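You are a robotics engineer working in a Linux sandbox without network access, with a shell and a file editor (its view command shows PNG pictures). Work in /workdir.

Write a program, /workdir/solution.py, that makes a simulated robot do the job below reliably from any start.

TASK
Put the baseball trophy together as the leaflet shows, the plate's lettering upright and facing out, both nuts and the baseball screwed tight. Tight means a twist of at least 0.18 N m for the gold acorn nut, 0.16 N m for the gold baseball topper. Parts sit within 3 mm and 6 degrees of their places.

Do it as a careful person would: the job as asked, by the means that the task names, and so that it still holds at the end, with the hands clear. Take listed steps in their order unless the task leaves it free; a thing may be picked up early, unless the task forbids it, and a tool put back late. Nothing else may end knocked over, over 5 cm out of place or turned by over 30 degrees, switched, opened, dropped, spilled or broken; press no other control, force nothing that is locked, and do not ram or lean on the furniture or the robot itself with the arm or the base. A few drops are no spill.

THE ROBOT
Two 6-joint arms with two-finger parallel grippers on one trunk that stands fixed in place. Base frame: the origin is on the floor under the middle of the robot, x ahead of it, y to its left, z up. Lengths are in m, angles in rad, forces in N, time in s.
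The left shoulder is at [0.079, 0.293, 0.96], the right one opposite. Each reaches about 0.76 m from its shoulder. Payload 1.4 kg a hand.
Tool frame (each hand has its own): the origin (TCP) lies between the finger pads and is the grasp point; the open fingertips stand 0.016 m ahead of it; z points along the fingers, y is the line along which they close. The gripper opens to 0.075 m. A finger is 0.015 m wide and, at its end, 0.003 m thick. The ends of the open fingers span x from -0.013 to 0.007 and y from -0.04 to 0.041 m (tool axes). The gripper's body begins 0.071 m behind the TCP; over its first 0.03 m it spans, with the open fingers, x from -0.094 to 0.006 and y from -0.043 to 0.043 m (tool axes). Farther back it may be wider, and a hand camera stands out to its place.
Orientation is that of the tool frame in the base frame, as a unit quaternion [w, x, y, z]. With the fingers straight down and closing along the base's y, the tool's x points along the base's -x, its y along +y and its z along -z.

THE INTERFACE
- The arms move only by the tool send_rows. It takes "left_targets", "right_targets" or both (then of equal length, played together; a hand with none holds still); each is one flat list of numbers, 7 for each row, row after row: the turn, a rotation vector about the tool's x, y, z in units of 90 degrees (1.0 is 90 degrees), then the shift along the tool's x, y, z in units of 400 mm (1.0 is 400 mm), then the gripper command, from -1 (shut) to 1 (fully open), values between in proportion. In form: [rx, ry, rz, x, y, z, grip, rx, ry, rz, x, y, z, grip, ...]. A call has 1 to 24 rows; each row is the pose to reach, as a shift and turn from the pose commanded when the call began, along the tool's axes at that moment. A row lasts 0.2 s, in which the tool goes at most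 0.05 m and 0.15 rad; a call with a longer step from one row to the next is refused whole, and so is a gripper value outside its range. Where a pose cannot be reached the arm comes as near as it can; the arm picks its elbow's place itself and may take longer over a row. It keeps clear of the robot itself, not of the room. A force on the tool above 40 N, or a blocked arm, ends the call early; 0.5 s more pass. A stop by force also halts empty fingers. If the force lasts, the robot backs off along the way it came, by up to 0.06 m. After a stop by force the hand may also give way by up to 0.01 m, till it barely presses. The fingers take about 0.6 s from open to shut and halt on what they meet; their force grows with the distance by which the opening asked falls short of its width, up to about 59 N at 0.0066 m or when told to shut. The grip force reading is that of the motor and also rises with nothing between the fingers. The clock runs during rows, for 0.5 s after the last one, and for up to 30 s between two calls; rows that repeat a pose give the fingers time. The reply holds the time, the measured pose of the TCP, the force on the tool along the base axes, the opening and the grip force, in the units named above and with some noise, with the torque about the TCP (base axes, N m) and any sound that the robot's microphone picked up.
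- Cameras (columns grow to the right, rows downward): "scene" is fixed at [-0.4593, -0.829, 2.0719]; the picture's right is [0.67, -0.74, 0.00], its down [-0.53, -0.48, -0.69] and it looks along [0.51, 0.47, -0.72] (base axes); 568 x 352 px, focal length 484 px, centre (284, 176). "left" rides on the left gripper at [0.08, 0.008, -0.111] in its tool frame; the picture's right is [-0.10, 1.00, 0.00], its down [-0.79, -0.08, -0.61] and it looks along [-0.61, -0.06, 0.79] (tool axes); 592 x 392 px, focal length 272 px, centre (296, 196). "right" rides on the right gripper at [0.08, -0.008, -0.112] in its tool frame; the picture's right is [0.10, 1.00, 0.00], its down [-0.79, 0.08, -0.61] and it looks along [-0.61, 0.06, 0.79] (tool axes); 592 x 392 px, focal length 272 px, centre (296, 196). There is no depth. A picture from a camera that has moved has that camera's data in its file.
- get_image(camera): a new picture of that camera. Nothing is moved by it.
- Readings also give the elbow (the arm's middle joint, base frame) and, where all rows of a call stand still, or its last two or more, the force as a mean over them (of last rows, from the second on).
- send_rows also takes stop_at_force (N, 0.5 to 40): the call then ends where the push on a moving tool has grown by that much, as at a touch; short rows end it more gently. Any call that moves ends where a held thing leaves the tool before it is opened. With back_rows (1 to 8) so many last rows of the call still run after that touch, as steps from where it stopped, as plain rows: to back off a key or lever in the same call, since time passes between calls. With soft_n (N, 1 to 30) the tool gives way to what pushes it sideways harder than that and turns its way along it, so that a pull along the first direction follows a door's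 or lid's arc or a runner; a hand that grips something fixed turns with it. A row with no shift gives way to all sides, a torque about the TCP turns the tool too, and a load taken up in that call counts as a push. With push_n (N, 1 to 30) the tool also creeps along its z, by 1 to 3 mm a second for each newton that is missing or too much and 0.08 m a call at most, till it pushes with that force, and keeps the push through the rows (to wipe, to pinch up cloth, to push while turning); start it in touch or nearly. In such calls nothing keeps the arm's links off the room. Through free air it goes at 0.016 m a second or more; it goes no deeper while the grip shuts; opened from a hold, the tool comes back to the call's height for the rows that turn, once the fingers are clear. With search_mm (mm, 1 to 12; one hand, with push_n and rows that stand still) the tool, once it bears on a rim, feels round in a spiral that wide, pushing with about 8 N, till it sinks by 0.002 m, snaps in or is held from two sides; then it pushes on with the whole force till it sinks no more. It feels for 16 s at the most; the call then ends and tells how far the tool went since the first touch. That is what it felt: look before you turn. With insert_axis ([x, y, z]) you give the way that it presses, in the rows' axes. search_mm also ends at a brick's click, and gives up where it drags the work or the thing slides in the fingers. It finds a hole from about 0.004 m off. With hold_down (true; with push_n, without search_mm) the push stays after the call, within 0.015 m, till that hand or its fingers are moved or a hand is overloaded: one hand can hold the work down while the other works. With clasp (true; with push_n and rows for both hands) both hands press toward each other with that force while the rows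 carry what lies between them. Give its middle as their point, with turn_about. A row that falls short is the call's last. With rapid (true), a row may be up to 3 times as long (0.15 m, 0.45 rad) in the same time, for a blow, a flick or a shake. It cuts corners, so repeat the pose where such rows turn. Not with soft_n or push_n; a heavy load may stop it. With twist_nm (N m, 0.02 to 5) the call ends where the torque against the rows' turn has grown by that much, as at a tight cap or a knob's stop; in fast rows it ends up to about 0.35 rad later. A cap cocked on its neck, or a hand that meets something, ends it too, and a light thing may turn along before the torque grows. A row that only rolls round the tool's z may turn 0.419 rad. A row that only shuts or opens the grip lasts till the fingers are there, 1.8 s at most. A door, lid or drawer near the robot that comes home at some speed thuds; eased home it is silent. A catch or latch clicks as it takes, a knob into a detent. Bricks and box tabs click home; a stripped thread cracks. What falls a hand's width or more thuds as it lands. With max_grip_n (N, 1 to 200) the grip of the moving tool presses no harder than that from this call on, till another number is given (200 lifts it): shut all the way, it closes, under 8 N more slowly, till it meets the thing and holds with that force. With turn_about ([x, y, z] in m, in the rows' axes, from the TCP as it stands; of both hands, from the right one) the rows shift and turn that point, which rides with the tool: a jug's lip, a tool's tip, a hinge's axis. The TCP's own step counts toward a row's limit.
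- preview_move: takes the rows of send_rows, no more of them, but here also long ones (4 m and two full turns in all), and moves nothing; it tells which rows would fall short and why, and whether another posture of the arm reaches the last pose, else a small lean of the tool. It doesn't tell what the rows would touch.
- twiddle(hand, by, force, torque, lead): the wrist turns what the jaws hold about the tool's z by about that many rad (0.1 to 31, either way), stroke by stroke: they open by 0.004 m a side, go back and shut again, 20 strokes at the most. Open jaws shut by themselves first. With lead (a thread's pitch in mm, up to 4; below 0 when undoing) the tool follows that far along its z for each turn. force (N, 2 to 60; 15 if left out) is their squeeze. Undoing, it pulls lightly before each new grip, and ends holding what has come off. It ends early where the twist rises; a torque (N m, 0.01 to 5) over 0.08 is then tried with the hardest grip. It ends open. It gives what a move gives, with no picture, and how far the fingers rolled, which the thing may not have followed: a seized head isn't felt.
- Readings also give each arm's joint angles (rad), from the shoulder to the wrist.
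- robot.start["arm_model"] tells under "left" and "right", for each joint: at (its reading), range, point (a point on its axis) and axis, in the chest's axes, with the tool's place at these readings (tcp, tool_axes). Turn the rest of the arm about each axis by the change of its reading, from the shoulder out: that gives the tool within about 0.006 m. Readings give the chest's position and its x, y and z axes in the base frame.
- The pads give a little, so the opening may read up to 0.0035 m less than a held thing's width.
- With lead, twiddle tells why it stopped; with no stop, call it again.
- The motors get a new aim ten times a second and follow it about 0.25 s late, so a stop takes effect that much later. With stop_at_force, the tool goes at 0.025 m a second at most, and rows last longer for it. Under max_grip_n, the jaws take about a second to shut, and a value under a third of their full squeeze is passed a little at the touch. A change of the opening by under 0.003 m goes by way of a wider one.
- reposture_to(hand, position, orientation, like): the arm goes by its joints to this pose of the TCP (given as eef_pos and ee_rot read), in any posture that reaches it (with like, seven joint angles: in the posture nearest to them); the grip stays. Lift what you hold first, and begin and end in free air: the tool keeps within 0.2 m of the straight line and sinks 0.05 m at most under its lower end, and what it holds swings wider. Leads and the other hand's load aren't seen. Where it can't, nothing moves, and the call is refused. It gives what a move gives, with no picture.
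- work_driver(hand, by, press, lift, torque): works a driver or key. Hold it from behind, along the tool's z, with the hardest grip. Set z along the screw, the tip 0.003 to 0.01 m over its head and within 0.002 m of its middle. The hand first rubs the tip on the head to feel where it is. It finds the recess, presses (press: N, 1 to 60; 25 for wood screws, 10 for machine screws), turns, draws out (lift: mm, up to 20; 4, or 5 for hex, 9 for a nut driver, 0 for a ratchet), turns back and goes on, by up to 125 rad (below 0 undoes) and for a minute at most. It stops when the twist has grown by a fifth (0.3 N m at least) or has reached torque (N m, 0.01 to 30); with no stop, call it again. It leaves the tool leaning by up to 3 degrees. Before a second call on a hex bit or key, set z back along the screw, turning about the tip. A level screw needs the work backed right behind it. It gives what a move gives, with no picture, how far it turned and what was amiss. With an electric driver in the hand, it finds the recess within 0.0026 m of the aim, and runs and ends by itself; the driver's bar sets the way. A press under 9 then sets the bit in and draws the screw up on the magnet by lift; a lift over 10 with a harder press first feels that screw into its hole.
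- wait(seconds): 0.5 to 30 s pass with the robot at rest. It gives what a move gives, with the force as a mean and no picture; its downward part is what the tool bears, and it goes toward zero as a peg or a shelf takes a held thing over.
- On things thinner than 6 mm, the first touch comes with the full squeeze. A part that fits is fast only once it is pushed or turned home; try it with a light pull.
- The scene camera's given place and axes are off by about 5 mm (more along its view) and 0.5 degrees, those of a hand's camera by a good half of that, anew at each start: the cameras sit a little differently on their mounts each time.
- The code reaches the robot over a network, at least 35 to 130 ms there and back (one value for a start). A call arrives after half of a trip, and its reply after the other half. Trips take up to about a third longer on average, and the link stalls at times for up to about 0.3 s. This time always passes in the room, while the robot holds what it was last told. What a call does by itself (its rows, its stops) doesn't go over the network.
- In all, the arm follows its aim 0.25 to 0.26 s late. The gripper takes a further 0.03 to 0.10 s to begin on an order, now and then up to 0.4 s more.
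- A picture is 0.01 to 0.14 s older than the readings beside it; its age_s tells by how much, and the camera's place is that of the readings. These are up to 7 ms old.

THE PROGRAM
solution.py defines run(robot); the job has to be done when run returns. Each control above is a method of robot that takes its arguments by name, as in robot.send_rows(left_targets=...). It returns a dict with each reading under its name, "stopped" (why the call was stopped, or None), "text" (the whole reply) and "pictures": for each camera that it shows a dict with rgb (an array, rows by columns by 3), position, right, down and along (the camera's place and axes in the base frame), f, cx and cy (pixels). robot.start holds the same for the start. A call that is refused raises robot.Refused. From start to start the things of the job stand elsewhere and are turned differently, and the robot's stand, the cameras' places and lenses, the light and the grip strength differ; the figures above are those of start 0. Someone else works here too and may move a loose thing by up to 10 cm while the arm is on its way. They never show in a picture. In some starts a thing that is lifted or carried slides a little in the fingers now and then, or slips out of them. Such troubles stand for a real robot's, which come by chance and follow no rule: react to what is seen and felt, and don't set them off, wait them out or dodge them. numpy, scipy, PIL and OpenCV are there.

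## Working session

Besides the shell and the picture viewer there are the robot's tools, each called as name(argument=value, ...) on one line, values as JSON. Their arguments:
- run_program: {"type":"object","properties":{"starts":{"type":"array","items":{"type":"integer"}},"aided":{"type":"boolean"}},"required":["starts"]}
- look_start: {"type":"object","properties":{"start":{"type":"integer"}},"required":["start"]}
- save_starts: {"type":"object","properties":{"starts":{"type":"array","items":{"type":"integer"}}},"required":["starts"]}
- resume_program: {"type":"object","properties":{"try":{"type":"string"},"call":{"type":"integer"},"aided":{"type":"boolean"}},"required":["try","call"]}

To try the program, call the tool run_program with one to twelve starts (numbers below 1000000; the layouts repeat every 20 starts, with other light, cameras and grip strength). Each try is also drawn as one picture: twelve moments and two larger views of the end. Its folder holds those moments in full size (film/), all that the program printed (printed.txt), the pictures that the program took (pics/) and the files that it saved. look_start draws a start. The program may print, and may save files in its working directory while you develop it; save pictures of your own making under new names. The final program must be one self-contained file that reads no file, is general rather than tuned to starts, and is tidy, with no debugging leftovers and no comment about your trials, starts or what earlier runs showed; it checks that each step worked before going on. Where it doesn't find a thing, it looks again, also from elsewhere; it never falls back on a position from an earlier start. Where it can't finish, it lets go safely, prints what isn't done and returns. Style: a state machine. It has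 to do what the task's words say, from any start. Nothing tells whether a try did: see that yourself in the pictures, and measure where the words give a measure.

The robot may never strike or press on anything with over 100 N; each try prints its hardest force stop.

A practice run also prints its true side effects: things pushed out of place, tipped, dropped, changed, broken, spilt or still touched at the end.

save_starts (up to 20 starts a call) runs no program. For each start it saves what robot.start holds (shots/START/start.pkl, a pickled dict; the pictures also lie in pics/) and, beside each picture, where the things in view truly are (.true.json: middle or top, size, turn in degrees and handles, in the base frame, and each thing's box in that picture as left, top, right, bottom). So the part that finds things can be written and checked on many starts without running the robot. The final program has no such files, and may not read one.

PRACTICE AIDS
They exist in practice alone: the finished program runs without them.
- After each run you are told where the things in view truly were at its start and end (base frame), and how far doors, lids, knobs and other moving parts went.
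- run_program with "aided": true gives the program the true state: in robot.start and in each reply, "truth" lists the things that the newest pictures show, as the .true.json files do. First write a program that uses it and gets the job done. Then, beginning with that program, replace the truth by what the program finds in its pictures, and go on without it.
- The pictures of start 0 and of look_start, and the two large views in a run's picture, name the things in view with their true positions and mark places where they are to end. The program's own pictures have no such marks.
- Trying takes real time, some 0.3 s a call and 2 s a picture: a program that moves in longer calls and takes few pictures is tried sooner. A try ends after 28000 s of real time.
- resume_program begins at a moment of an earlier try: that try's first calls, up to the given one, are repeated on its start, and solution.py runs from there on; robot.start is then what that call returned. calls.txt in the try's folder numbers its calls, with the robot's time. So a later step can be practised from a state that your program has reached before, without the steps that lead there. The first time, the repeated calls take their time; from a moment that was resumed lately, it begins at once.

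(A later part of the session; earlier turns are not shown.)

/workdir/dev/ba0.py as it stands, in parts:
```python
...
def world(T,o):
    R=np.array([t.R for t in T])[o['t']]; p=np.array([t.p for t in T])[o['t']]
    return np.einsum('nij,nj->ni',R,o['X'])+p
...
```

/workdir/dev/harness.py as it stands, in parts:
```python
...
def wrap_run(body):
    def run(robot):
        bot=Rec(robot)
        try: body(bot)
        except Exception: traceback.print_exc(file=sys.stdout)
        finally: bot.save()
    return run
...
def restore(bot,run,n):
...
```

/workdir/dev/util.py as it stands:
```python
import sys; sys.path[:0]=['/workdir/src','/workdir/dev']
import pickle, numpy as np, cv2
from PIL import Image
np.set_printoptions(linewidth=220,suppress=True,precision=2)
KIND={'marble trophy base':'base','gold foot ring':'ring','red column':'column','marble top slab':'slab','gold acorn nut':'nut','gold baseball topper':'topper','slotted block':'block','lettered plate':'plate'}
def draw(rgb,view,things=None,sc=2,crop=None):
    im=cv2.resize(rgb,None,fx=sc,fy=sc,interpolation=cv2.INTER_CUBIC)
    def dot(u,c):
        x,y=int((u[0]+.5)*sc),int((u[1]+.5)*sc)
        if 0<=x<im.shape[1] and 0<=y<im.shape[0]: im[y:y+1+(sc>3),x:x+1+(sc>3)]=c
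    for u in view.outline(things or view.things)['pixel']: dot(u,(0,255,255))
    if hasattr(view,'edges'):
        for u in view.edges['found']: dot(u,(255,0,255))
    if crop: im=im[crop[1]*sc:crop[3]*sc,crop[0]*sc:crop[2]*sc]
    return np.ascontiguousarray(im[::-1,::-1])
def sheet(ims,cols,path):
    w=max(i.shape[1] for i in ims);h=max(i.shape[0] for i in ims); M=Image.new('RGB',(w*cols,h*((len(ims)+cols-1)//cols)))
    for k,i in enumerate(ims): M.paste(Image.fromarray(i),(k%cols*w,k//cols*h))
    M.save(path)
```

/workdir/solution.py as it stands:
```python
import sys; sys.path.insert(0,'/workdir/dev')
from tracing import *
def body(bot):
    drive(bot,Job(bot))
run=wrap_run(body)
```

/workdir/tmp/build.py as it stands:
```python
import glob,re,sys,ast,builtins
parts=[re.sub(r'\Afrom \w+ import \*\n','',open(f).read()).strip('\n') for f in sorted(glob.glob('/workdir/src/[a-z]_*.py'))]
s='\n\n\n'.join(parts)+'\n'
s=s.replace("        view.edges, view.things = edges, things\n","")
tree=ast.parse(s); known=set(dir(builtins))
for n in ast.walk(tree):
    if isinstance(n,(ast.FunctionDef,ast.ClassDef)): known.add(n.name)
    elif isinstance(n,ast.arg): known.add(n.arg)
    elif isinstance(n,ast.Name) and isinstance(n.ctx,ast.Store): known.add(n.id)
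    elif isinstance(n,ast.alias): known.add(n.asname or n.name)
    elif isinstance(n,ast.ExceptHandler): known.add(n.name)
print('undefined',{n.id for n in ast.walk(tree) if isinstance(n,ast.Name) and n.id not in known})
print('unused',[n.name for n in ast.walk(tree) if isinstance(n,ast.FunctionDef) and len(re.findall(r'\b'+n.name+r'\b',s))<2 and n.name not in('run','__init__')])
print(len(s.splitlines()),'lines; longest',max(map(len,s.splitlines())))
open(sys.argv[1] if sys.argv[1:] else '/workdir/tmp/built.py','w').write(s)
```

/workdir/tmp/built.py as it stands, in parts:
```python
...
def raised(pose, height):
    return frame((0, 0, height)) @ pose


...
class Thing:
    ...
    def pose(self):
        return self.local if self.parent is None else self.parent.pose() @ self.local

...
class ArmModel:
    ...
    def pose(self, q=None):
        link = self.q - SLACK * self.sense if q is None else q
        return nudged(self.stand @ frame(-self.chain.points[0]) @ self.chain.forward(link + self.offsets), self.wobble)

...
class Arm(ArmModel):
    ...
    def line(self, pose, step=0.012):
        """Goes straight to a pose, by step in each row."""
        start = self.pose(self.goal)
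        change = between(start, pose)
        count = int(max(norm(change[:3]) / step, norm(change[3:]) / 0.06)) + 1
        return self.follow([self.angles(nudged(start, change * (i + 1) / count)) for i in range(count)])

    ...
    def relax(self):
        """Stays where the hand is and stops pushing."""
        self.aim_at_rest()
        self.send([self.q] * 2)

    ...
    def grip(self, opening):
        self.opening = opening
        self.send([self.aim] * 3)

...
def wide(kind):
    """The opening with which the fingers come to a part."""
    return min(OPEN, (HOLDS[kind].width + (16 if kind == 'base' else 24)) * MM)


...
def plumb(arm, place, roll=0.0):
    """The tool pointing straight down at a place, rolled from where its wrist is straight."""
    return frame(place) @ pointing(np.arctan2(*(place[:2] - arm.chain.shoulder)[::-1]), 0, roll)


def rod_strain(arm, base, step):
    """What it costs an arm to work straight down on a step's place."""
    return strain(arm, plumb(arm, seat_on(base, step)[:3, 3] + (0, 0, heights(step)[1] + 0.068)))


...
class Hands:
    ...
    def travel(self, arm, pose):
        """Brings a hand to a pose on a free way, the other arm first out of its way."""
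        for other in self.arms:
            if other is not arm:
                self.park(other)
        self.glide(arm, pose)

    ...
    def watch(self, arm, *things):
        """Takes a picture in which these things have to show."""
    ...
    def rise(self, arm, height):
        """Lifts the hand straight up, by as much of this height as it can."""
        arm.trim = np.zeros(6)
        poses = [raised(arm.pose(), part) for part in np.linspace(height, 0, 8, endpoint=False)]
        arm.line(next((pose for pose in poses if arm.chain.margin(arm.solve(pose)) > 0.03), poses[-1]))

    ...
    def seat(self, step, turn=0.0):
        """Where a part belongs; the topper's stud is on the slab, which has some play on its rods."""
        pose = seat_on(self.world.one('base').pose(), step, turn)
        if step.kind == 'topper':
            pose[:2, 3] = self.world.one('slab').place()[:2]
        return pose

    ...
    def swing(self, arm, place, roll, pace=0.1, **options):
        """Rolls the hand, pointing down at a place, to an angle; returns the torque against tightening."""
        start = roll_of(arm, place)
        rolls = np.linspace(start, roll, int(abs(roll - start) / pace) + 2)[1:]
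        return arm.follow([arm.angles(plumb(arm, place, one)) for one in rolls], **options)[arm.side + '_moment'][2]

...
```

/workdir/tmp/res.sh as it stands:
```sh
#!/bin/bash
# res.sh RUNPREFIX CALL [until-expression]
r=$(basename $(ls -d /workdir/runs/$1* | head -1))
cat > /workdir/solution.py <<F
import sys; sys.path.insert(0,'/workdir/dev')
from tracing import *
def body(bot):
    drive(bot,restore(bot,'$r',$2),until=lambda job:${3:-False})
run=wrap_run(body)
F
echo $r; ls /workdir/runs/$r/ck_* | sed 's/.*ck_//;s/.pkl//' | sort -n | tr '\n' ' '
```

```bash
cd /workdir; cat src/i_skills.py
```

```text
from h_grasp import *
# ------------------------------------------------------------------- skills

# Places to look from and to wait at, for the left hand: x, y, z, yaw, tilt.
OUTLOOKS = [(0.30, 0.14, 1.03, -0.25, 0.45), (0.36, 0.22, 0.98, -0.1, 0.7), (0.29, 0.2, 1.0, -0.3, 0.05),
            (0.28, 0.36, 0.99, 0.2, 0.05), (0.33, 0.42, 1.0, 0.35, 0.6)]
PARKED = (0.26, 0.52, 1.0, 0.8, 0.15)
DRAG_FORCE = 7
STROKE = 2.05, -1.68  # the hand's roll at the start and the end of a stroke; what is left is for the last pull
SNUG, TIGHT = 0.08, 0.33  # N m beyond the wrist's friction; tight is well over what is asked, yet turns no trophy


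def outlook(arm, x, y, z, yaw, tilt):
    side = np.sign(arm.chain.shoulder[1])
    return frame((x, side * y, z)) @ pointing(side * yaw, tilt)


def roll_of(arm, place):
    return wrap(heading(arm.pose(arm.goal)) - heading(plumb(arm, place)))


def standing(pose):
    return frame((*pose[:2, 3], TOP)) @ spin(heading(pose))


class Hands:
    """The moves that the job is made of, each guided and checked by sight."""

    def __init__(self, robot):
        self.arms = [Arm(robot, side) for side in ('right', 'left')]
        self.world = Sight(self.arms)
        self.active = self.arms[0]

    def room(self, *without):
        return Room([thing for thing in self.world.things if thing not in without])

    def travel(self, arm, pose):
        """Brings a hand to a pose on a free way, the other arm first out of its way."""
        for other in self.arms:
            if other is not arm:
                self.park(other)
        self.glide(arm, pose)

    def park(self, arm):
        if not arm.parked:
            self.glide(arm, outlook(arm, *PARKED))
            arm.parked = True

    def glide(self, arm, pose):
        self.active, arm.parked, arm.trim = arm, False, np.zeros(6)
        arm.follow(self.room(arm.held).route(arm, arm.angles(pose)))

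    def watch(self, arm, *things):
        """Takes a picture in which these things have to show."""
        if arm.held:
            self.world.jostle(arm.held, 0.1 * MM, 0.2 * DEG, sag=3 * MM)
        self.world.look(arm)
        for thing in things:
            if not self.world.sees(thing):
                thing.doubted = True
                raise Trouble(f'the {thing.kind} is not where it should be')

    def look_until(self, satisfied, targets):
        """Looks from where the hand is, then at the targets from one side after another; tells if that sufficed."""
        self.watch(self.active)
        for _ in range(10):
            if satisfied():
                return True
            plan = vantage(self.world, self.arms, self.active, targets())
            if plan:
                self.travel(plan.arm, plan.tool)
                self.watch(plan.arm)
        return satisfied()

    def touched(self):
        """Allows for the base having been pushed a little."""
        self.world.loosen(self.world.one('base').slot, PUT_DOWN * [0.3, 0.3, 0, 0, 0, 0.2])

    def take(self, arm, thing, tool):
        """Closes the fingers on a part, following it by sight."""
        relative = inv(thing.pose()) @ tool
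        arm.opening = wide(thing.kind)
        self.travel(arm, raised(tool, BACK_OFF))
        self.watch(arm, thing)
        if norm(between(tool, thing.pose() @ relative)[:3]) > 0.008:
            raise Trouble(f'the {thing.kind} has moved')
        arm.line(raised(thing.pose() @ relative, 0.014))
        self.watch(arm, thing)
        arm.settle(raised(thing.pose() @ relative, 0.01), 0.0012)
        arm.line(thing.pose() @ relative, 0.006)
        arm.grip(0)
        if not arm.feels(thing.kind):
            raise Trouble(f'the fingers missed the {thing.kind}')
        pose, tool = thing.pose(), arm.pose()
        off = apply(inv(tool) @ pose, np.array(HOLDS[thing.kind].place) * MM)[1]
        self.world.put(thing, frame(-off * tool[:3, 1]) @ pose, arm, np.zeros(6))
        self.world.jostle(thing, 0.5 * MM, 0.4 * DEG)
        arm.held = thing

    def drag(self, arm, site):
        """Slides the base over the table by its holder."""
        base = arm.held
        path = path_to(standing(base.pose()), site)
        relative, way = inv(path[0]) @ arm.pose(arm.goal), between(path[0], site)[:3]
        arm.brace(DRAG_FORCE * way / norm(way))
        for pose in path[1:]:
            arm.line(pose @ relative, 0.006)
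            arm.trim = np.clip(arm.trim + 0.5 * arm.error(), -0.2, 0.2)
            self.world.jostle(base, 1 * MM, 2 * DEG)
            self.world.look(arm)
        arm.relax()
        self.let_go(arm, standing(base.pose()), None, PUT_DOWN)
        self.watch(arm, base)

    def lift(self, arm):
        """Raises the part that the fingers have closed on and sees how it sits in them."""
        arm.line(raised(arm.pose(arm.goal), 0.035), 0.008)
        self.watch(arm, arm.held)

    def let_go(self, arm, pose, parent, doubt):
        """Opens the fingers and lifts them clear of the part, which then is at pose."""
        thing, arm.held = arm.held, None
        self.world.put(thing, pose, parent, doubt)
        arm.grip(wide(thing.kind))
        self.rise(arm, 0.04)

    def rise(self, arm, height):
        """Lifts the hand straight up, by as much of this height as it can."""
        arm.trim = np.zeros(6)
        poses = [raised(arm.pose(), part) for part in np.linspace(height, 0, 8, endpoint=False)]
        arm.line(next((pose for pose in poses if arm.chain.margin(arm.solve(pose)) > 0.03), poses[-1]))

    def set_down(self, arm, pose):
        """Stands the held part on the table."""
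        thing = arm.held
        self.travel(arm, raised(pose, 0.03) @ inv(thing.local))
        self.watch(arm, thing)
        arm.line(raised(pose, 0.01) @ inv(thing.local))
        arm.trim = 0.6 * arm.error()
        arm.line(raised(pose, -0.003) @ inv(thing.local), 0.004)
        self.let_go(arm, standing(thing.pose()), None, PUT_DOWN)
        self.watch(arm, thing)

    def sink(self, arm, depth):
        arm.line(raised(arm.pose(arm.goal), -depth), 0.004 if depth < 0.02 else 0.008)

    def seat(self, step, turn=0.0):
        """Where a part belongs; the topper's stud is on the slab, which has some play on its rods."""
        pose = seat_on(self.world.one('base').pose(), step, turn)
        if step.kind == 'topper':
            pose[:2, 3] = self.world.one('slab').place()[:2]
        return pose

    def over_seat(self, thing, step):
        """The way from a step's place to a part."""
        return thing.place() - self.seat(step)[:3, 3]

    def align(self, arm, step, turn, offset):
        """Brings the held part right over its place, looking until it is."""
        base, thing = self.world.one('base'), arm.held
        for attempt in range(4):
            self.watch(arm, base, thing)
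            over = frame((*offset, heights(step)[1])) @ self.seat(step, turn)
            miss = between(thing.pose(), over)
            if norm(miss[:2]) > 0.02:
                raise Trouble('the base has moved')
            if attempt and norm(miss[:2]) < 0.0009 and abs(miss[2]) < 0.002 and norm(miss[3:]) < 0.7 * DEG:
                break
            arm.settle(over @ inv(thing.local), 0.0008)

    def thread(self, arm, step, turn):
        """Gets the held part started on its rod or in its slot, trying a little aside where it meets the rim."""
        thing, entry = arm.held, heights(step)[1] - HOVER
        for attempt in range(10):
            offset = 0.0006 * np.sqrt(max(0, attempt - 1)) * np.array([np.cos(2.4 * attempt), np.sin(2.4 * attempt)])
            self.align(arm, step, turn, offset)
            over = arm.pose(arm.goal)
            self.sink(arm, self.over_seat(thing, step)[2] - entry + 0.008)
            self.world.jostle(thing, 0.4 * MM, 0.8 * DEG)
            self.watch(arm, thing)
            off = self.over_seat(thing, step)
            if off[2] < entry - 0.004 and norm(off[:2]) < 0.004 and lean(thing.pose()) < 4 * DEG:
                return
            arm.line(over)
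            self.touched()
        raise Trouble(f'the {step.kind} does not go on')

    def swing(self, arm, place, roll, pace=0.1, **options):
        """Rolls the hand, pointing down at a place, to an angle; returns the torque against tightening."""
        start = roll_of(arm, place)
        rolls = np.linspace(start, roll, int(abs(roll - start) / pace) + 2)[1:]
        return arm.follow([arm.angles(plumb(arm, place, one)) for one in rolls], **options)[arm.side + '_moment'][2]

    def stroke(self, arm, place, torques):
        """Turns what the fingers hold, by small steps while it resists; tells if it came tight.

        torques holds what was felt since it began to resist, from stroke to stroke.
        """
        while True:
            roll = roll_of(arm, place)
            if len(torques) > 4 and np.mean(torques[-4:]) < SNUG:
                torques.clear()
            if torques and arm.chain.margin(arm.solve(plumb(arm, place, roll - 0.04))) > 0.025:
                torques.append(self.swing(arm, place, roll - 0.04) - np.median(arm.idle))
                if np.mean(torques[-2:]) > TIGHT:
                    return True
            elif roll < STROKE[1] + 0.05:
                return False
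            else:
                try:
                    arm.idle.append(self.swing(arm, place, STROKE[1], twist_nm=0.2))
                    torques += [0] * int(arm.idle[-1] - np.median(arm.idle) > SNUG)
                except Resisted:
                    torques.append(0)

    def screw(self, arm, thing, step):
        """Turns a part that sits on its thread down till it is tight."""
        hold, torques = HOLDS[thing.kind], [0] * int(self.over_seat(thing, step)[2] < 1.5 * MM)

        def place():
            rest = np.clip(self.over_seat(thing, step)[2], 0, THREADS[thing.kind])
            return self.seat(step)[:3, 3] + (0, 0, rest + (hold.place[2] + hold.depth - 1) * MM)

        arm.opening = wide(thing.kind)
        self.travel(arm, raised(plumb(arm, place(), STROKE[0]), 0.04))
        self.watch(arm, thing)
        arm.line(plumb(arm, place(), STROKE[0]), 0.006)
        for _ in range(16):
            self.watch(arm, thing)
            arm.grip(0)
            if not arm.feels(thing.kind):
                raise Trouble(f'the fingers missed the {thing.kind}')
            tight = self.stroke(arm, place(), torques)
            if torques:
                arm.relax()
                self.touched()
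            arm.grip(wide(thing.kind))
            self.world.loosen(thing.slot, SEATED * [0, 0, 1, 0, 0, 0])
            if tight:
                return self.rise(arm, 0.04)
            thing.change(np.array([0, 0, (STROKE[1] - STROKE[0]) / (2 * np.pi) * MM, 0, 0, 0]))
            self.swing(arm, place(), STROKE[0], pace=0.13)
        raise Trouble(f'the {thing.kind} does not get tight')
```

```bash
cd /workdir; cat src/j_job.py; cat dev/tracing.py
```

```text
from i_skills import *
# ------------------------------------------------------------------ the job

PATIENCE = 7  # troubles in one step before the job is given up


class Job(Hands):
    """The state machine: each state is a method that returns the next one."""

    def __init__(self, robot):
        super().__init__(robot)
        self.mishaps = Trouble, robot.Refused
        self.mounted, self.done, self.troubles, self.site = {}, set(), Counter(), None
        self.thing = self.plan = self.then = None
        self.state = self.survey

    def advance(self):
        try:
            self.state = self.state()
        except self.mishaps as mishap:
            print(f'Trouble: {mishap}')
            if self.state == self.fetch:
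                self.plan.arm.shunned.append(self.plan.arm.solve(self.plan.tool))
            self.troubles[self.step()] += 1
            self.state = self.recover if self.troubles[self.step()] < PATIENCE else self.give_up

    def step(self):
        return next((step for step in STEPS if step not in self.done), None)

    def survey(self):
        """Looks over the whole table with both hands."""
        for arm, place in itertools.product(self.arms, OUTLOOKS):
            self.travel(arm, outlook(arm, *place))
            self.watch(arm)
        return self.choose

    def search(self):
        """Looks round till nothing is missing and all is where it is thought to be."""
        if not self.look_until(lambda: not self.world.missing() and not self.world.doubts(), self.world.leads):
            for thing in set(self.world.doubts()) & set(self.world.loose()):
                self.world.forget(thing)
            raise Trouble(f'the {[*self.world.missing(), *(thing.kind for thing in self.world.doubts())][0]} is not to be seen')
        return self.choose

    def choose(self):
        """Decides what to do next."""
        step = self.step()
        if step is None:
            return self.inspect
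        if self.world.missing() or self.world.doubts():
            return self.search
        if any(arm.held for arm in self.arms):
            # One more try with the same grasp; then the part is put down to be taken afresh.
            again, self.then = self.then == self.mount or step.kind == self.thing.kind == 'plate', self.stow
            return self.mount if again else self.stow
        base = self.world.one('base')
        if self.site is not None or not self.workable(base.pose()):
            return self.relocate
        if step in self.mounted:
            return self.confirm
        takers = self.takers(base.pose(), step)
        parts = [thing for thing in self.world.all(step.kind) if thing not in self.mounted.values()]
        parts.sort(key=lambda thing: min(norm(thing.place()[:2] - arm.chain.shoulder) for arm in takers))
        for thing in parts:
            plan = mounting(takers, thing, step, base.pose(), self.room(thing))
            if plan:
                return self.order(thing, plan, self.mount)
        if step.kind == 'plate':
            return self.arrange(parts[0], lambda room: mounting(takers, parts[0], step, base.pose(), room), self.mount)
        return self.shift(parts[0], takers, [])

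    def takers(self, base, step):
        return [arm for arm in self.arms if step.kind == 'plate' or rod_strain(arm, base, step) < np.inf]

    def users(self, thing):
        """The arms that may have to mount a part."""
        base = self.world.one('base').pose() if self.site is None else self.site
        return {arm for step in STEPS if step.kind == thing.kind for arm in self.takers(base, step)} or self.arms

    def workable(self, site):
        """Tells if the steps that remain can be done with the base at this site."""
        if not all(self.takers(site, step) for step in STEPS if step not in self.done):
            return False
        room = Room(self.world.all('block'), [skin_of([('base', site)])])
        return STEPS[0] in self.mounted or bool(mounting(self.arms, self.world.one('plate'), STEPS[0], site, room))

    def relocate(self):
        """Picks a site for the base within the arms' upright reach, and clears the way there."""
        base, plate = self.world.one('base'), self.world.one('plate')
        pulls = holder_grasps(self.world, self.arms, base)
        fixed = self.room(*self.world.stack(base), *self.world.loose())
        if self.site is None or not hauling(pulls, base, self.site, fixed):
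            plate_grasps = [] if STEPS[0] in self.mounted else holder_grasps(self.world, self.arms, plate)
            options = (plan.goal for plan in sites(self.world, self.arms, pulls, plate_grasps)[:40])
            self.site = next((site for site in options if hauling(pulls, base, site, fixed) and self.workable(site)), None)
        if self.site is None:
            raise Trouble('there is no site for the base')
        return self.arrange(base, lambda room: hauling(pulls, base, self.site, room), self.haul)

    def arrange(self, thing, planner, then, sweep=(), waiting=()):
        """Orders a move of a thing or, where other parts are in its way, first that of one of those."""
        stack, loose = self.world.stack(thing), [other for other in self.world.loose() if other not in waiting]
        plan = planner(self.room(*stack))
        if plan:
            return self.order(thing, plan, then)
        plan = planner(self.room(*stack, *loose))
        if not plan:
            raise Trouble(f'the {thing.kind} is out of reach')
        blocker = min((other for other in loose if other is not thing), key=lambda other: Room([other]).gap(plan.sweep))
        return self.shift(blocker, self.users(blocker), [*sweep, *plan.sweep], [*waiting, thing])

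    def shift(self, thing, takers, sweep, waiting=()):
        return self.arrange(thing, lambda room: ferrying(self.world, self.arms, thing, takers, sweep, room),
                            self.ferry, sweep, waiting)

    def order(self, thing, plan, then):
        self.thing, self.plan, self.then = thing, plan, then
        return self.fetch

    def fetch(self):
        """Takes hold of the thing that is to be moved."""
        self.take(self.plan.arm, self.thing, self.plan.tool)
        if self.thing.kind != 'base':
            self.lift(self.plan.arm)
        return self.then

    def haul(self):
        self.drag(self.plan.arm, self.site)
        self.site = None
        return self.choose

    def ferry(self):
        self.set_down(self.plan.arm, self.plan.goal)
        return self.choose

    def stow(self):
        """Puts the held part down at the best free place."""
        arm, thing = self.plan.arm, self.thing
        goals = spots(self.world, thing, arm, self.users(thing), [])
        plan = placing(arm, thing, goals, (0, BACK_OFF), self.room(thing), need=0)
        if not plan:
            raise Trouble(f'there is no place to put the {thing.kind} down')
        self.set_down(arm, plan.goal)
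        return self.choose

    def mount(self):
        """Brings the held part onto its rod or into its slot."""
        arm, step, base = self.plan.arm, self.step(), self.world.one('base')
        plan = seating(arm, self.thing, step, base.pose(), self.room(self.thing), need=0)
        if not plan:
            raise Trouble(f'the {step.kind} cannot be brought to its place as it is held')
        low, high = heights(step)
        self.travel(arm, raised(plan.tool, high + 0.006))
        self.thread(arm, step, heading(inv(base.pose()) @ plan.goal))
        self.mounted[step] = self.thing
        self.sink(arm, self.over_seat(self.thing, step)[2] - low + 0.003)
        if step.kind in THREADS:
            self.stroke(arm, np.r_[self.seat(step)[:2, 3], arm.pose(arm.goal)[2, 3]], [])
        return self.release

    def release(self):
        """Leaves the held part to settle in its place."""
        step, base = self.step(), self.world.one('base')
        turn = np.pi * round(heading(inv(base.pose()) @ self.thing.pose()) / np.pi)
        self.touched()
        self.let_go(self.plan.arm, raised(self.seat(step, turn), THREADS.get(step.kind, 0)), base, SEATED * 3)
        return self.confirm

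    def seated(self, step, leeway=0.0):
        """Tells if the last picture shows a step's part in its place, or up to leeway over it."""
        thing = self.mounted[step]
        off = self.over_seat(thing, step)
        return self.world.sees(thing) and norm(off[:2]) < 0.0035 and -0.003 < off[2] < leeway + 0.0028

    def unseated(self, steps, leeway=0.0):
        """Looks at the parts of these steps till each has shown in its place; returns the steps left over."""
        left = list(steps)

        def all_seen():
            left[:] = [step for step in left if not self.seated(step, leeway)]
            return not left

        self.look_until(all_seen, lambda: Room([self.mounted[left[0]]]).points)
        return left

    def confirm(self):
        """Checks that the part last put on sits in its place; if not, it has to be found and put on again."""
        step = self.step()
        if self.unseated([step], THREADS.get(step.kind, 0)):
            self.world.forget(self.mounted.pop(step))
            raise Trouble(f'the {step.kind} is not in its place')
        if step.kind in THREADS:
            return self.tighten
        self.done.add(step)
        return self.choose

    def tighten(self):
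        """Screws the part last put on tight."""
        step, base = self.step(), self.world.one('base').pose()
        self.screw(min(self.arms, key=lambda arm: rod_strain(arm, base, step)), self.mounted[step], step)
        if self.unseated([step]):
            raise Trouble(f'the {step.kind} is tight before it is down')
        self.done.add(step)
        return self.choose

    def recover(self):
        """Gets the hand clear after a trouble, with its part if that is still in the fingers."""
        arm, thing, step = self.active, self.active.held, self.step()
        if not thing:
            arm.grip(max(arm.opening, min(OPEN, arm.gap + 0.02)))
        elif thing.kind == 'base':
            self.let_go(arm, standing(thing.pose()), None, STANDING)
        elif self.mounted.get(step) is thing or (not arm.feels(thing.kind) and self.at_entry(thing, step)):
            self.mounted[step] = thing
            return self.release
        elif not arm.feels(thing.kind):
            self.world.forget(thing)
            arm.held = None
            arm.grip(wide(thing.kind))
        if self.room(arm.held).clearance(bodies(arm, arm.q, arm.gap, arm.held)) < 0.015:
            self.rise(arm, 0.04)
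        return self.search

    def at_entry(self, thing, step):
        off = self.over_seat(thing, step)
        return thing.kind == step.kind and norm(off[:2]) < 0.005 and off[2] < heights(step)[1] + 0.02

    def inspect(self):
        """Looks the trophy over and takes the hands away."""
        unseen = self.unseated(STEPS)
        self.park(self.active)
        print('Not seen in its place: ' + ', '.join(step.kind for step in unseen) if unseen else 'The trophy is together.')

    def give_up(self):
        """Lets go safely, takes the hands away and tells what is not done."""
        with suppress(*self.mishaps):
            if self.recover() == self.release:
                self.release()
            elif any(arm.held for arm in self.arms):
                self.stow()
        for arm in sorted(self.arms, key=lambda arm: arm is not self.active):
            with suppress(*self.mishaps):
                if arm.held:
                    self.sink(arm, apply(arm.held.pose(), CORNERS[arm.held.kind])[:, 2].min() - TOP)
            with suppress(*self.mishaps):
                if arm.held:
                    self.let_go(arm, arm.held.pose(), None, STANDING)
                self.park(arm)
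        print('Not done: ' + (', '.join(step.kind for step in STEPS if step not in self.done) or 'the last look'))


def run(robot):
    job = Job(robot)
    while job.state:
        job.advance()
from harness import *
from j_job import *
def mm(d): return '%s %s'%(np.round(d[:3]*1000,1),np.round(d[3:]/DEG,1))
def instrument(bot,moves=True,looks=True):
    def patch(cls,name,after):
        f=getattr(cls,name); f=getattr(f,'orig',f)
        def g(s,*a,**k):
            r=f(s,*a,**k); after(s,r,*a); return r
        g.orig=f; setattr(cls,name,g)
    def moved(tag):
        def after(arm,r,*a):
            print(bot.n,tag,arm.side[0],'err',mm(between(arm.pose(arm.goal),arm.pose())),'trim',np.round(arm.trim*1000).astype(int),'F',np.round(bot.last[arm.side+'_force']))
        return after
    if moves:
        patch(Arm,'follow',moved('follow')); patch(Arm,'settle',moved('settle'))
        patch(Arm,'grip',lambda arm,r,*a:print(bot.n,'grip gap %.1f'%(arm.gap*1000),bot.last[arm.side+'_gripper_force']))
    if looks:
        patch(Hands,'swing',lambda J,r,arm,place,roll:print('   swing %.2f M %.2f'%(roll,r)))
        patch(Hands,'over_seat',lambda J,r,T,step:print('   over',T.kind,np.round(r*1000,1),'lean %.1f'%(lean(T.pose())/DEG)))
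        patch(Sight,'look',lambda W,r,arm:print(bot.n,'look',arm.side[0],' '.join('%s%.2f'%(t.kind[:2],x) for t,x in W.shares.items()),'| held '+mm(np.r_[arm.held.local[:3,3],rotvec(arm.held.pose())]) if arm.held else ''))
    def overlay(W,r,arm):
        im=draw(np.clip(W.view.image,0,255).astype(np.uint8),W.view,W.things+arm.hand(),sc=2)
        Image.fromarray(im).save('ov_%d.jpg'%bot.n,quality=90)
    if isinstance(bot,Play):
        f=Sight.look
        def g(W,arm):
            r=f(W,arm); overlay(W,r,arm); return r
        g.orig=getattr(f,'orig',f); Sight.look=g
def drive(bot,job,until=None,moves=True):
    """Runs the state machine with checkpoints; the trace goes to trace.txt."""
    import contextlib
    instrument(bot,moves)
    with open('trace.txt','w') as f, contextlib.redirect_stdout(f):
        try:
            while job.state is not None:
                name=job.state.__name__
                if not isinstance(bot,Play): checkpoint(bot,job); bot.save()
                if until and until(job): break
                T,p=job.thing,job.plan
                print('==',bot.n,name,*((T.kind,p.arm.side,np.round(T.place()[:2],3),'tilt',round(np.degrees(np.arccos(min(1,-p.tool[2,2])))),job.then.__name__,np.round(p.goal[:2,3],2)) if name=='fetch' else ()),flush=True)
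                job.advance()
        except Exception: traceback.print_exc(file=f)
    print(''.join(open('trace.txt').readlines()[-2:])[-300:])
```

```bash
cd /workdir; python tmp/build.py /workdir/solution.py; wc -l solution.py; cp solution.py bak/built_031.py; cat tmp/sum.sh tmp/show.sh; cat dev/harness.py
```

```text
undefined set()
unused []
1855 lines; longest 142
1855 solution.py
#!/bin/bash
# sum.sh RUNPREFIX : the states and troubles of each try, in short
for r in /workdir/runs/$1*; do
  echo -n "$(basename $r): "
  awk '/^== /{ if($3=="fetch"){ printf "%s%s%s ", ($(NF-2)=="mount"||$(NF-3)=="mount"?toupper(substr($4,1,2)):substr($4,1,2)), substr($5,1,1), "" } else if($3=="search"||$3=="stow"||$3=="give_up"){printf "<%s@%s> ", $3,$2}; n=$2 } /^Trouble/{printf "\n    !!%s:%s\n    ", n, substr($0,9)} /^Not |^Traceback|Error/{print}' $r/trace.txt; echo
done
show () { awk -v a=$2 -v b=$3 '{n=($1=="=="?$2:($1=="!"?$2:$1)); if(n+0>0) c=n+0; if(c>=a&&c<=b) print}' /workdir/runs/${R:-031}_start$1/trace.txt | cut -c1-${W:-130}; }
from rec import *
import traceback, time, io, os, glob
import b_shapes
def truth_of(bot,kind,near):
    c=[t for t in bot.truth if KIND.get(t['name'])==kind]
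    return min(c,key=lambda t:np.linalg.norm(np.array(t['centre'])-near)) if c else None
def wrap_run(body):
    def run(robot):
        bot=Rec(robot)
        try: body(bot)
        except Exception: traceback.print_exc(file=sys.stdout)
        finally: bot.save()
    return run
def checkpoint(bot,obj):
    class P(pickle.Pickler):
        def persistent_id(s,o):
            if o is bot: return 'bot'
            if o is bot.Refused: return 'none'
            if type(o).__name__=='View': return 'none'
            if type(o) is list:
                for k,v in b_shapes.SHAPES.items():
                    if o is v: return k
    with open('ck_%d.pkl'%bot.n,'wb') as f: P(f).dump(obj)
def restore(bot,run,n):
    class U(pickle.Unpickler):
        def persistent_load(s,k): return bot if k=='bot' else None if k=='none' else b_shapes.SHAPES[k]
    bot.n0=n
    job=U(open('/workdir/runs/%s/ck_%d.pkl'%(run,n),'rb')).load()
    upgrade(job.world)
    job.mishaps=b_shapes.Trouble,bot.Refused; job.active=job.active or job.arms[0]
    for arm in job.arms:
        for k,v in dict(idle=[0.05],shunned=[],parked=n>0 and arm is not job.active).items(): arm.__dict__.setdefault(k,v)
    return job
def upgrade(W):
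    import numpy as np
    if not hasattr(W,'votes'):
        W.votes=np.where(W.bare,1.,-1.); W.unseen=np.ones(W.votes.shape)
```

run_program(starts=[41])

```text
start 41: the program ran to its end; ended at 1527 s after 696 calls; force stops 0; side effects: none; picture: runs/032_start41/film.png
truly, at the start (base frame, m): lettered plate middle [0.565, 0.189, 0.744], turned -100.0 degrees; gold foot ring middle [0.639, 0.144, 0.728], turned 49.0 degrees; red column middle [0.767, 0.2, 0.762], turned 161.0 degrees; gold foot ring middle [0.459, -0.218, 0.728], turned 74.0 degrees; red column middle [0.564, -0.294, 0.762], turned -96.0 degrees; marble top slab middle [0.485, -0.413, 0.733], turned 175.0 degrees; gold acorn nut middle [0.513, 0.3, 0.74], turned 53.0 degrees; gold acorn nut middle [0.668, -0.272, 0.74], turned -39.0 degrees; gold baseball topper middle [0.455, 0.112, 0.763], turned -143.0 degrees
truly, at the end (base frame, m): lettered plate middle [0.392, -0.201, 0.766], turned -83.0 degrees; gold foot ring middle [0.44, -0.256, 0.752], turned -35.0 degrees; gold foot ring middle [0.424, -0.133, 0.752], turned 50.0 degrees; red column middle [0.423, -0.133, 0.802], turned -179.0 degrees; marble top slab middle [0.431, -0.194, 0.858], turned -82.0 degrees; gold acorn nut middle [0.44, -0.257, 0.877], turned 31.0 degrees; gold acorn nut middle [0.424, -0.134, 0.877], turned -39.0 degrees; gold baseball topper middle [0.431, -0.194, 0.9], turned -178.0 degrees
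The trophy is together.
```

```bash
cd /workdir; ls runs | tail -3; ls runs/032_start41 | head; cat runs/032_start41/printed.txt
```

```text
031_start34
031_start7
032_start41
calls.txt
film
film.png
pics
printed.txt
solution.py
The trophy is together.
```

View /workdir/runs/032_start41/film.png

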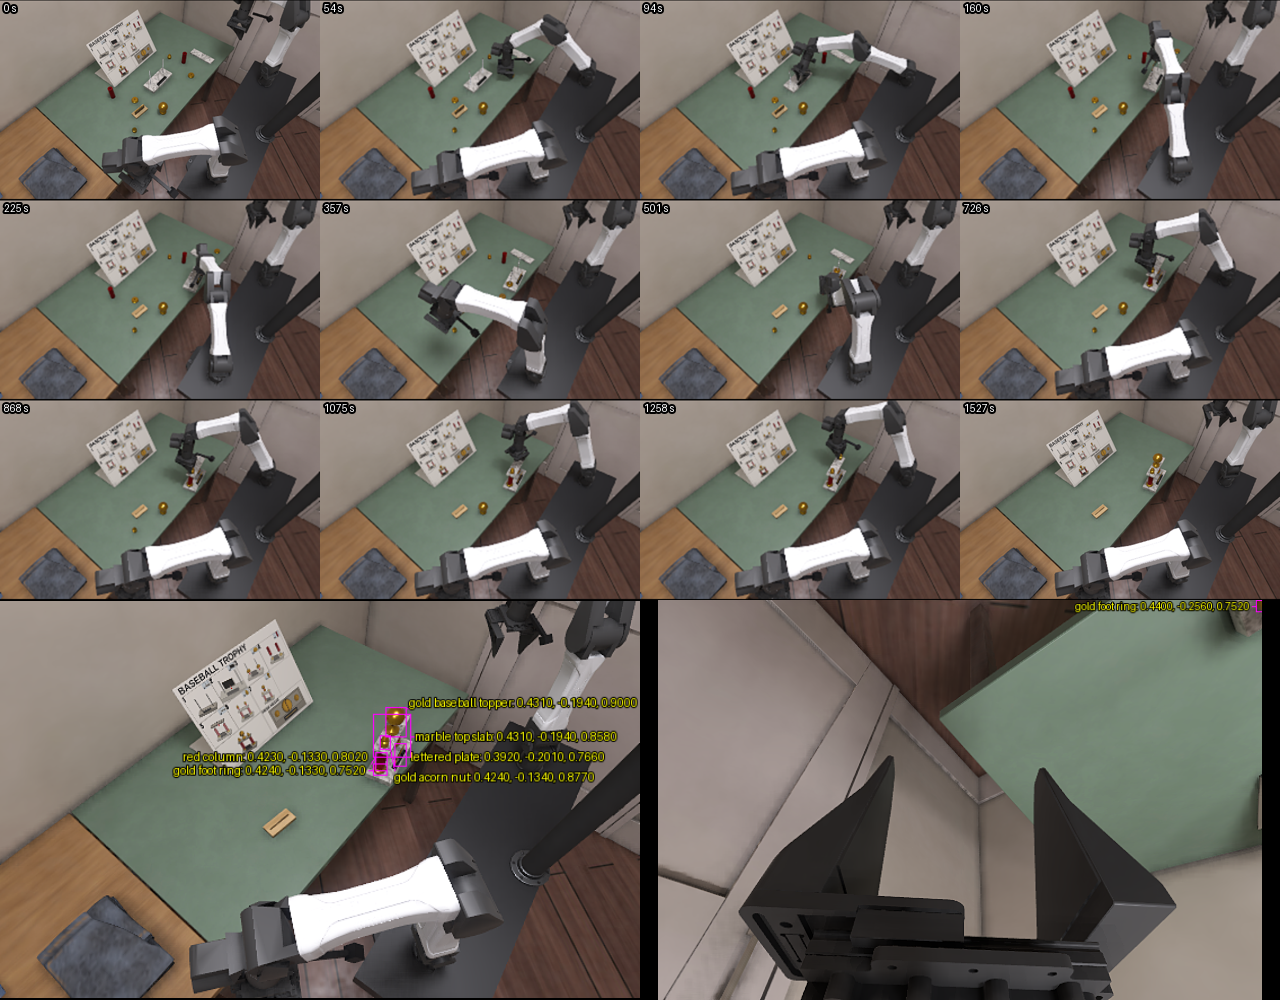

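```bash
cd /workdir; for s in 7 11 12 13; do tmp/res.sh 031_start$s 0; echo; grep '^==' runs/031_start$s/trace.txt | tail -3; done; cat dev/rec.py
```

```text
031_start7
0 22 29 39 46 58 65 74 81 91 111 122 174 176 177 180 190 200 202 203 205 206 207 221 228 239 247 259 268 270 271 281 294 296 297 309 320 322 323 332 341 343 344 353 360 370 382 384 385 468 480 487 500 513 515 516 595 599 610 618 627 637 639 640 702 
== 640 tighten
== 702 choose
== 702 inspect
031_start11
0 22 32 39 41 42 43 53 69 82 144 146 147 150 161 168 170 171 180 188 197 204 206 207 218 225 236 249 251 252 264 271 284 292 294 295 305 322 324 325 336 346 348 349 428 441 448 461 471 473 474 554 566 574 584 593 595 596 658 
== 596 tighten
== 658 choose
== 658 inspect
031_start12
0 22 33 40 48 64 78 116 118 119 122 132 141 143 144 153 161 163 164 173 185 187 188 202 209 221 237 239 240 250 267 269 270 281 290 292 293 372 384 391 403 412 414 415 506 516 532 534 535 596 
== 535 tighten
== 596 choose
== 596 inspect
031_start13
0 22 34 41 50 68 78 135 137 141 153 162 164 165 176 184 193 203 205 206 216 226 228 229 243 250 263 273 275 276 285 294 296 297 308 316 326 340 342 343 422 432 439 450 459 461 462 541 553 560 572 580 591 609 611 612 675 
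== 612 tighten
== 675 choose
== 675 inspect
"""Recording / replaying robot wrappers."""
from util import *
import copy
def pack(r):
    r=dict(r)
    if r.get('pictures'):
        r['pictures']={c:dict(p,rgb=cv2.imencode('.png',p['rgb'],[cv2.IMWRITE_PNG_COMPRESSION,1])[1]) for c,p in r['pictures'].items()}
    return r
def unpack(r):
    r=dict(r)
    if r.get('pictures'): r['pictures']={c:dict(p,rgb=cv2.imdecode(p['rgb'],1)) for c,p in r['pictures'].items()}
    return r
class Rec:
    n0=0
    def __init__(s,robot): s.robot=robot; s.start=robot.start; s.Refused=robot.Refused; s.log=[('start',{},pack(robot.start))]; s.truth=robot.start.get('truth',[]); s.last=robot.start
    def __getattr__(s,name):
        def call(**a):
            try: r=getattr(s.robot,name)(**a)
            except s.Refused as e: s.log.append((name,a,{'refused':str(e)})); print('REFUSED',name,e); raise
            s.log.append((name,a,pack(r))); s.truth=r.get('truth',s.truth); s.last=r
            extra={k:v for k,v in r.items() if not k.startswith(('left_','right_','chest','time_s','text','stops so','pictures','truth','stopped','arm_model','taken')) and 'allow a turn' not in k}
            if extra or r.get('stopped'): print('  !',s.n,name,r.get('stopped'),extra)
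            return r
        return call
    @property
    def n(s): return len(s.log)-1+s.n0
    def save(s): pickle.dump(s.log,open('log.pkl','wb'))
class End(BaseException): pass
class Play:
    n0=0
    n=property(lambda s:s.k+s.n0)
    def save(s): pass
    class Refused(Exception): pass
    def __init__(s,run,stop=10**9):
        s.log=pickle.load(open('/workdir/runs/%s/log.pkl'%run,'rb')); s.start=s.last=unpack(s.log[0][2]); s.k=0; s.stop=stop; s.truth=s.start.get('truth',[])
    def __getattr__(s,name):
        def call(**a):
            s.k+=1
            if s.k>=len(s.log) or s.n>s.stop: raise End('end of log')
            n,b,r=s.log[s.k]
            if n!=name: raise End('diverged at %d: %s vs %s'%(s.n,name,n))
            if 'refused' in r: raise s.Refused(r['refused'])
            s.truth=r.get('truth',s.truth); s.last=unpack(r); return s.last
        return call
```

```bash
cd /workdir; cat > solution.py <<'F'
import sys; sys.path.insert(0,'/workdir/dev')
from tracing import *
def body(bot):
    job=restore(bot,'031_start12',596)
    base=job.world.one('base').pose()
    for step in STEPS[-3:]:
        thing=job.mounted[step]; hold=HOLDS[thing.kind]
        arm=min(job.arms,key=lambda arm:rod_strain(arm,base,step))
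        place=job.seat(step)[:3,3]+(0,0,(hold.place[2]+hold.depth-1)*MM)
        arm.opening=wide(thing.kind)
        job.travel(arm,raised(plumb(arm,place,-1.0),0.04)); job.watch(arm)
        arm.line(plumb(arm,place,-1.0),0.006)
        free=[job.swing(arm,place,-1.0+0.04*(i+1)) for i in range(6)]
        print(step.kind,'free',np.round(free,2))
        arm.grip(0)
        M=[job.swing(arm,place,-0.76+0.04*(i+1)) for i in range(30)]
        print(step.kind,'undo',np.round(M,2))
        arm.relax(); arm.grip(wide(thing.kind)); job.rise(arm,0.04)
run=wrap_run(body)
F
```

```text
(no output)
```

resume_program(try="031_start12", call=596, aided=true)

```text
start 12: the program ran to its end; ended at 1371 s after 67 calls; force stops 0; side effects: none; picture: runs/033_start12/film.png
truly, at the start (base frame, m): lettered plate middle [0.59, 0.043, 0.744], turned -54.0 degrees; gold foot ring middle [0.463, 0.019, 0.728], turned 30.0 degrees; red column middle [0.651, 0.088, 0.762], turned -66.0 degrees; gold foot ring middle [0.463, -0.334, 0.728], turned 73.0 degrees; red column middle [0.435, -0.473, 0.762], turned -31.0 degrees; marble top slab middle [0.394, -0.594, 0.733], turned -8.0 degrees; gold acorn nut middle [0.568, 0.217, 0.74], turned 109.0 degrees; gold acorn nut middle [0.363, -0.316, 0.74], turned -54.0 degrees; gold baseball topper middle [0.371, -0.086, 0.763], turned 12.0 degrees; folded grey jeans middle [0.55, 0.607, 0.76], turned -92.0 degrees; folded grey jeans middle [0.558, 0.608, 0.733], turned -95.0 degrees
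truly, at the end (base frame, m): lettered plate middle [0.325, -0.165, 0.766], turned -101.0 degrees; gold foot ring middle [0.352, -0.234, 0.752], turned -116.0 degrees; red column middle [0.352, -0.232, 0.802], turned -150.0 degrees; gold foot ring middle [0.376, -0.111, 0.752], turned 78.0 degrees; red column middle [0.377, -0.111, 0.802], turned 4.0 degrees; marble top slab middle [0.364, -0.171, 0.858], turned 80.0 degrees; gold acorn nut middle [0.352, -0.233, 0.877], turned -12.0 degrees; gold acorn nut middle [0.376, -0.111, 0.877], turned 23.0 degrees; gold baseball topper middle [0.364, -0.171, 0.901], turned -29.0 degrees; marble trophy base middle [0.354, -0.17, 0.796], turned -101.0 degrees; slotted block middle [0.587, 0.04, 0.726], turned -54.0 degrees; folded grey jeans middle [0.55, 0.607, 0.76], turned -92.0 degrees; leaflet middle [0.773, -0.216, 0.853], turned -97.0 degrees; folded grey jeans middle [0.558, 0.608, 0.733], turned -95.0 degrees
nut free [ 0.03  0.03 -0.07 -0.05 -0.06 -0.09]
nut undo [-0.24 -0.33 -0.27 -0.26 -0.29 -0.25 -0.45 -0.57 -0.65 -0.65 -0.71 -0.7  -0.71 -0.72 -0.45 -0.08 -0.09 -0.08 -0.05 -0.1  -0.09 -0.04 -0.03 -0.08 -0.1  -0.1  -0.06 -0.05 -0.08 -0.06]
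nut free [ 0.   -0.05 -0.07 -0.08 -0.04 -0.09]
  ! 662 send_rows stopped in row 2 (right hand): the held thing left the tool; the commanded pose is now the measured one {}
Traceback (most recent call last):
  File "/workdir/dev/harness.py", line 10, in run
    try: body(bot)
         ~~~~^^^^^
  File "solution.py", line 16, in body
    M=[job.swing(arm,place,-0.76+0.04*(i+1)) for i in range(30)]
       ~~~~~~~~~^^^^^^^^^^^^^^^^^^^^^^^^^^^^
  File "/workdir/src/i_skills.py", line 192, in swing
    return arm.follow([arm.angles(plumb(arm, place, one)) for one in rolls], **options)[arm.side + '_moment'][2]
           ~~~~~~~~~~^^^^^^^^^^^^^^^^^^^^^^^^^^^^^^^^^^^^^^^^^^^^^^^^^^^^^^^^^^^^^^^^^^
  File "/workdir/src/e_arm.py", line 72, in follow
    return self.send(aims + aims[-1:], **options)
           ~~~~~~~~~^^^^^^^^^^^^^^^^^^^^^^^^^^^^^
  File "/workdir/src/e_arm.py", line 48, in send
    raise (Resisted if 'torque' in str(reply['stopped']) else Trouble)(f'the {self.side} arm was held up')
a_geometry.Trouble: the right arm was held up
```

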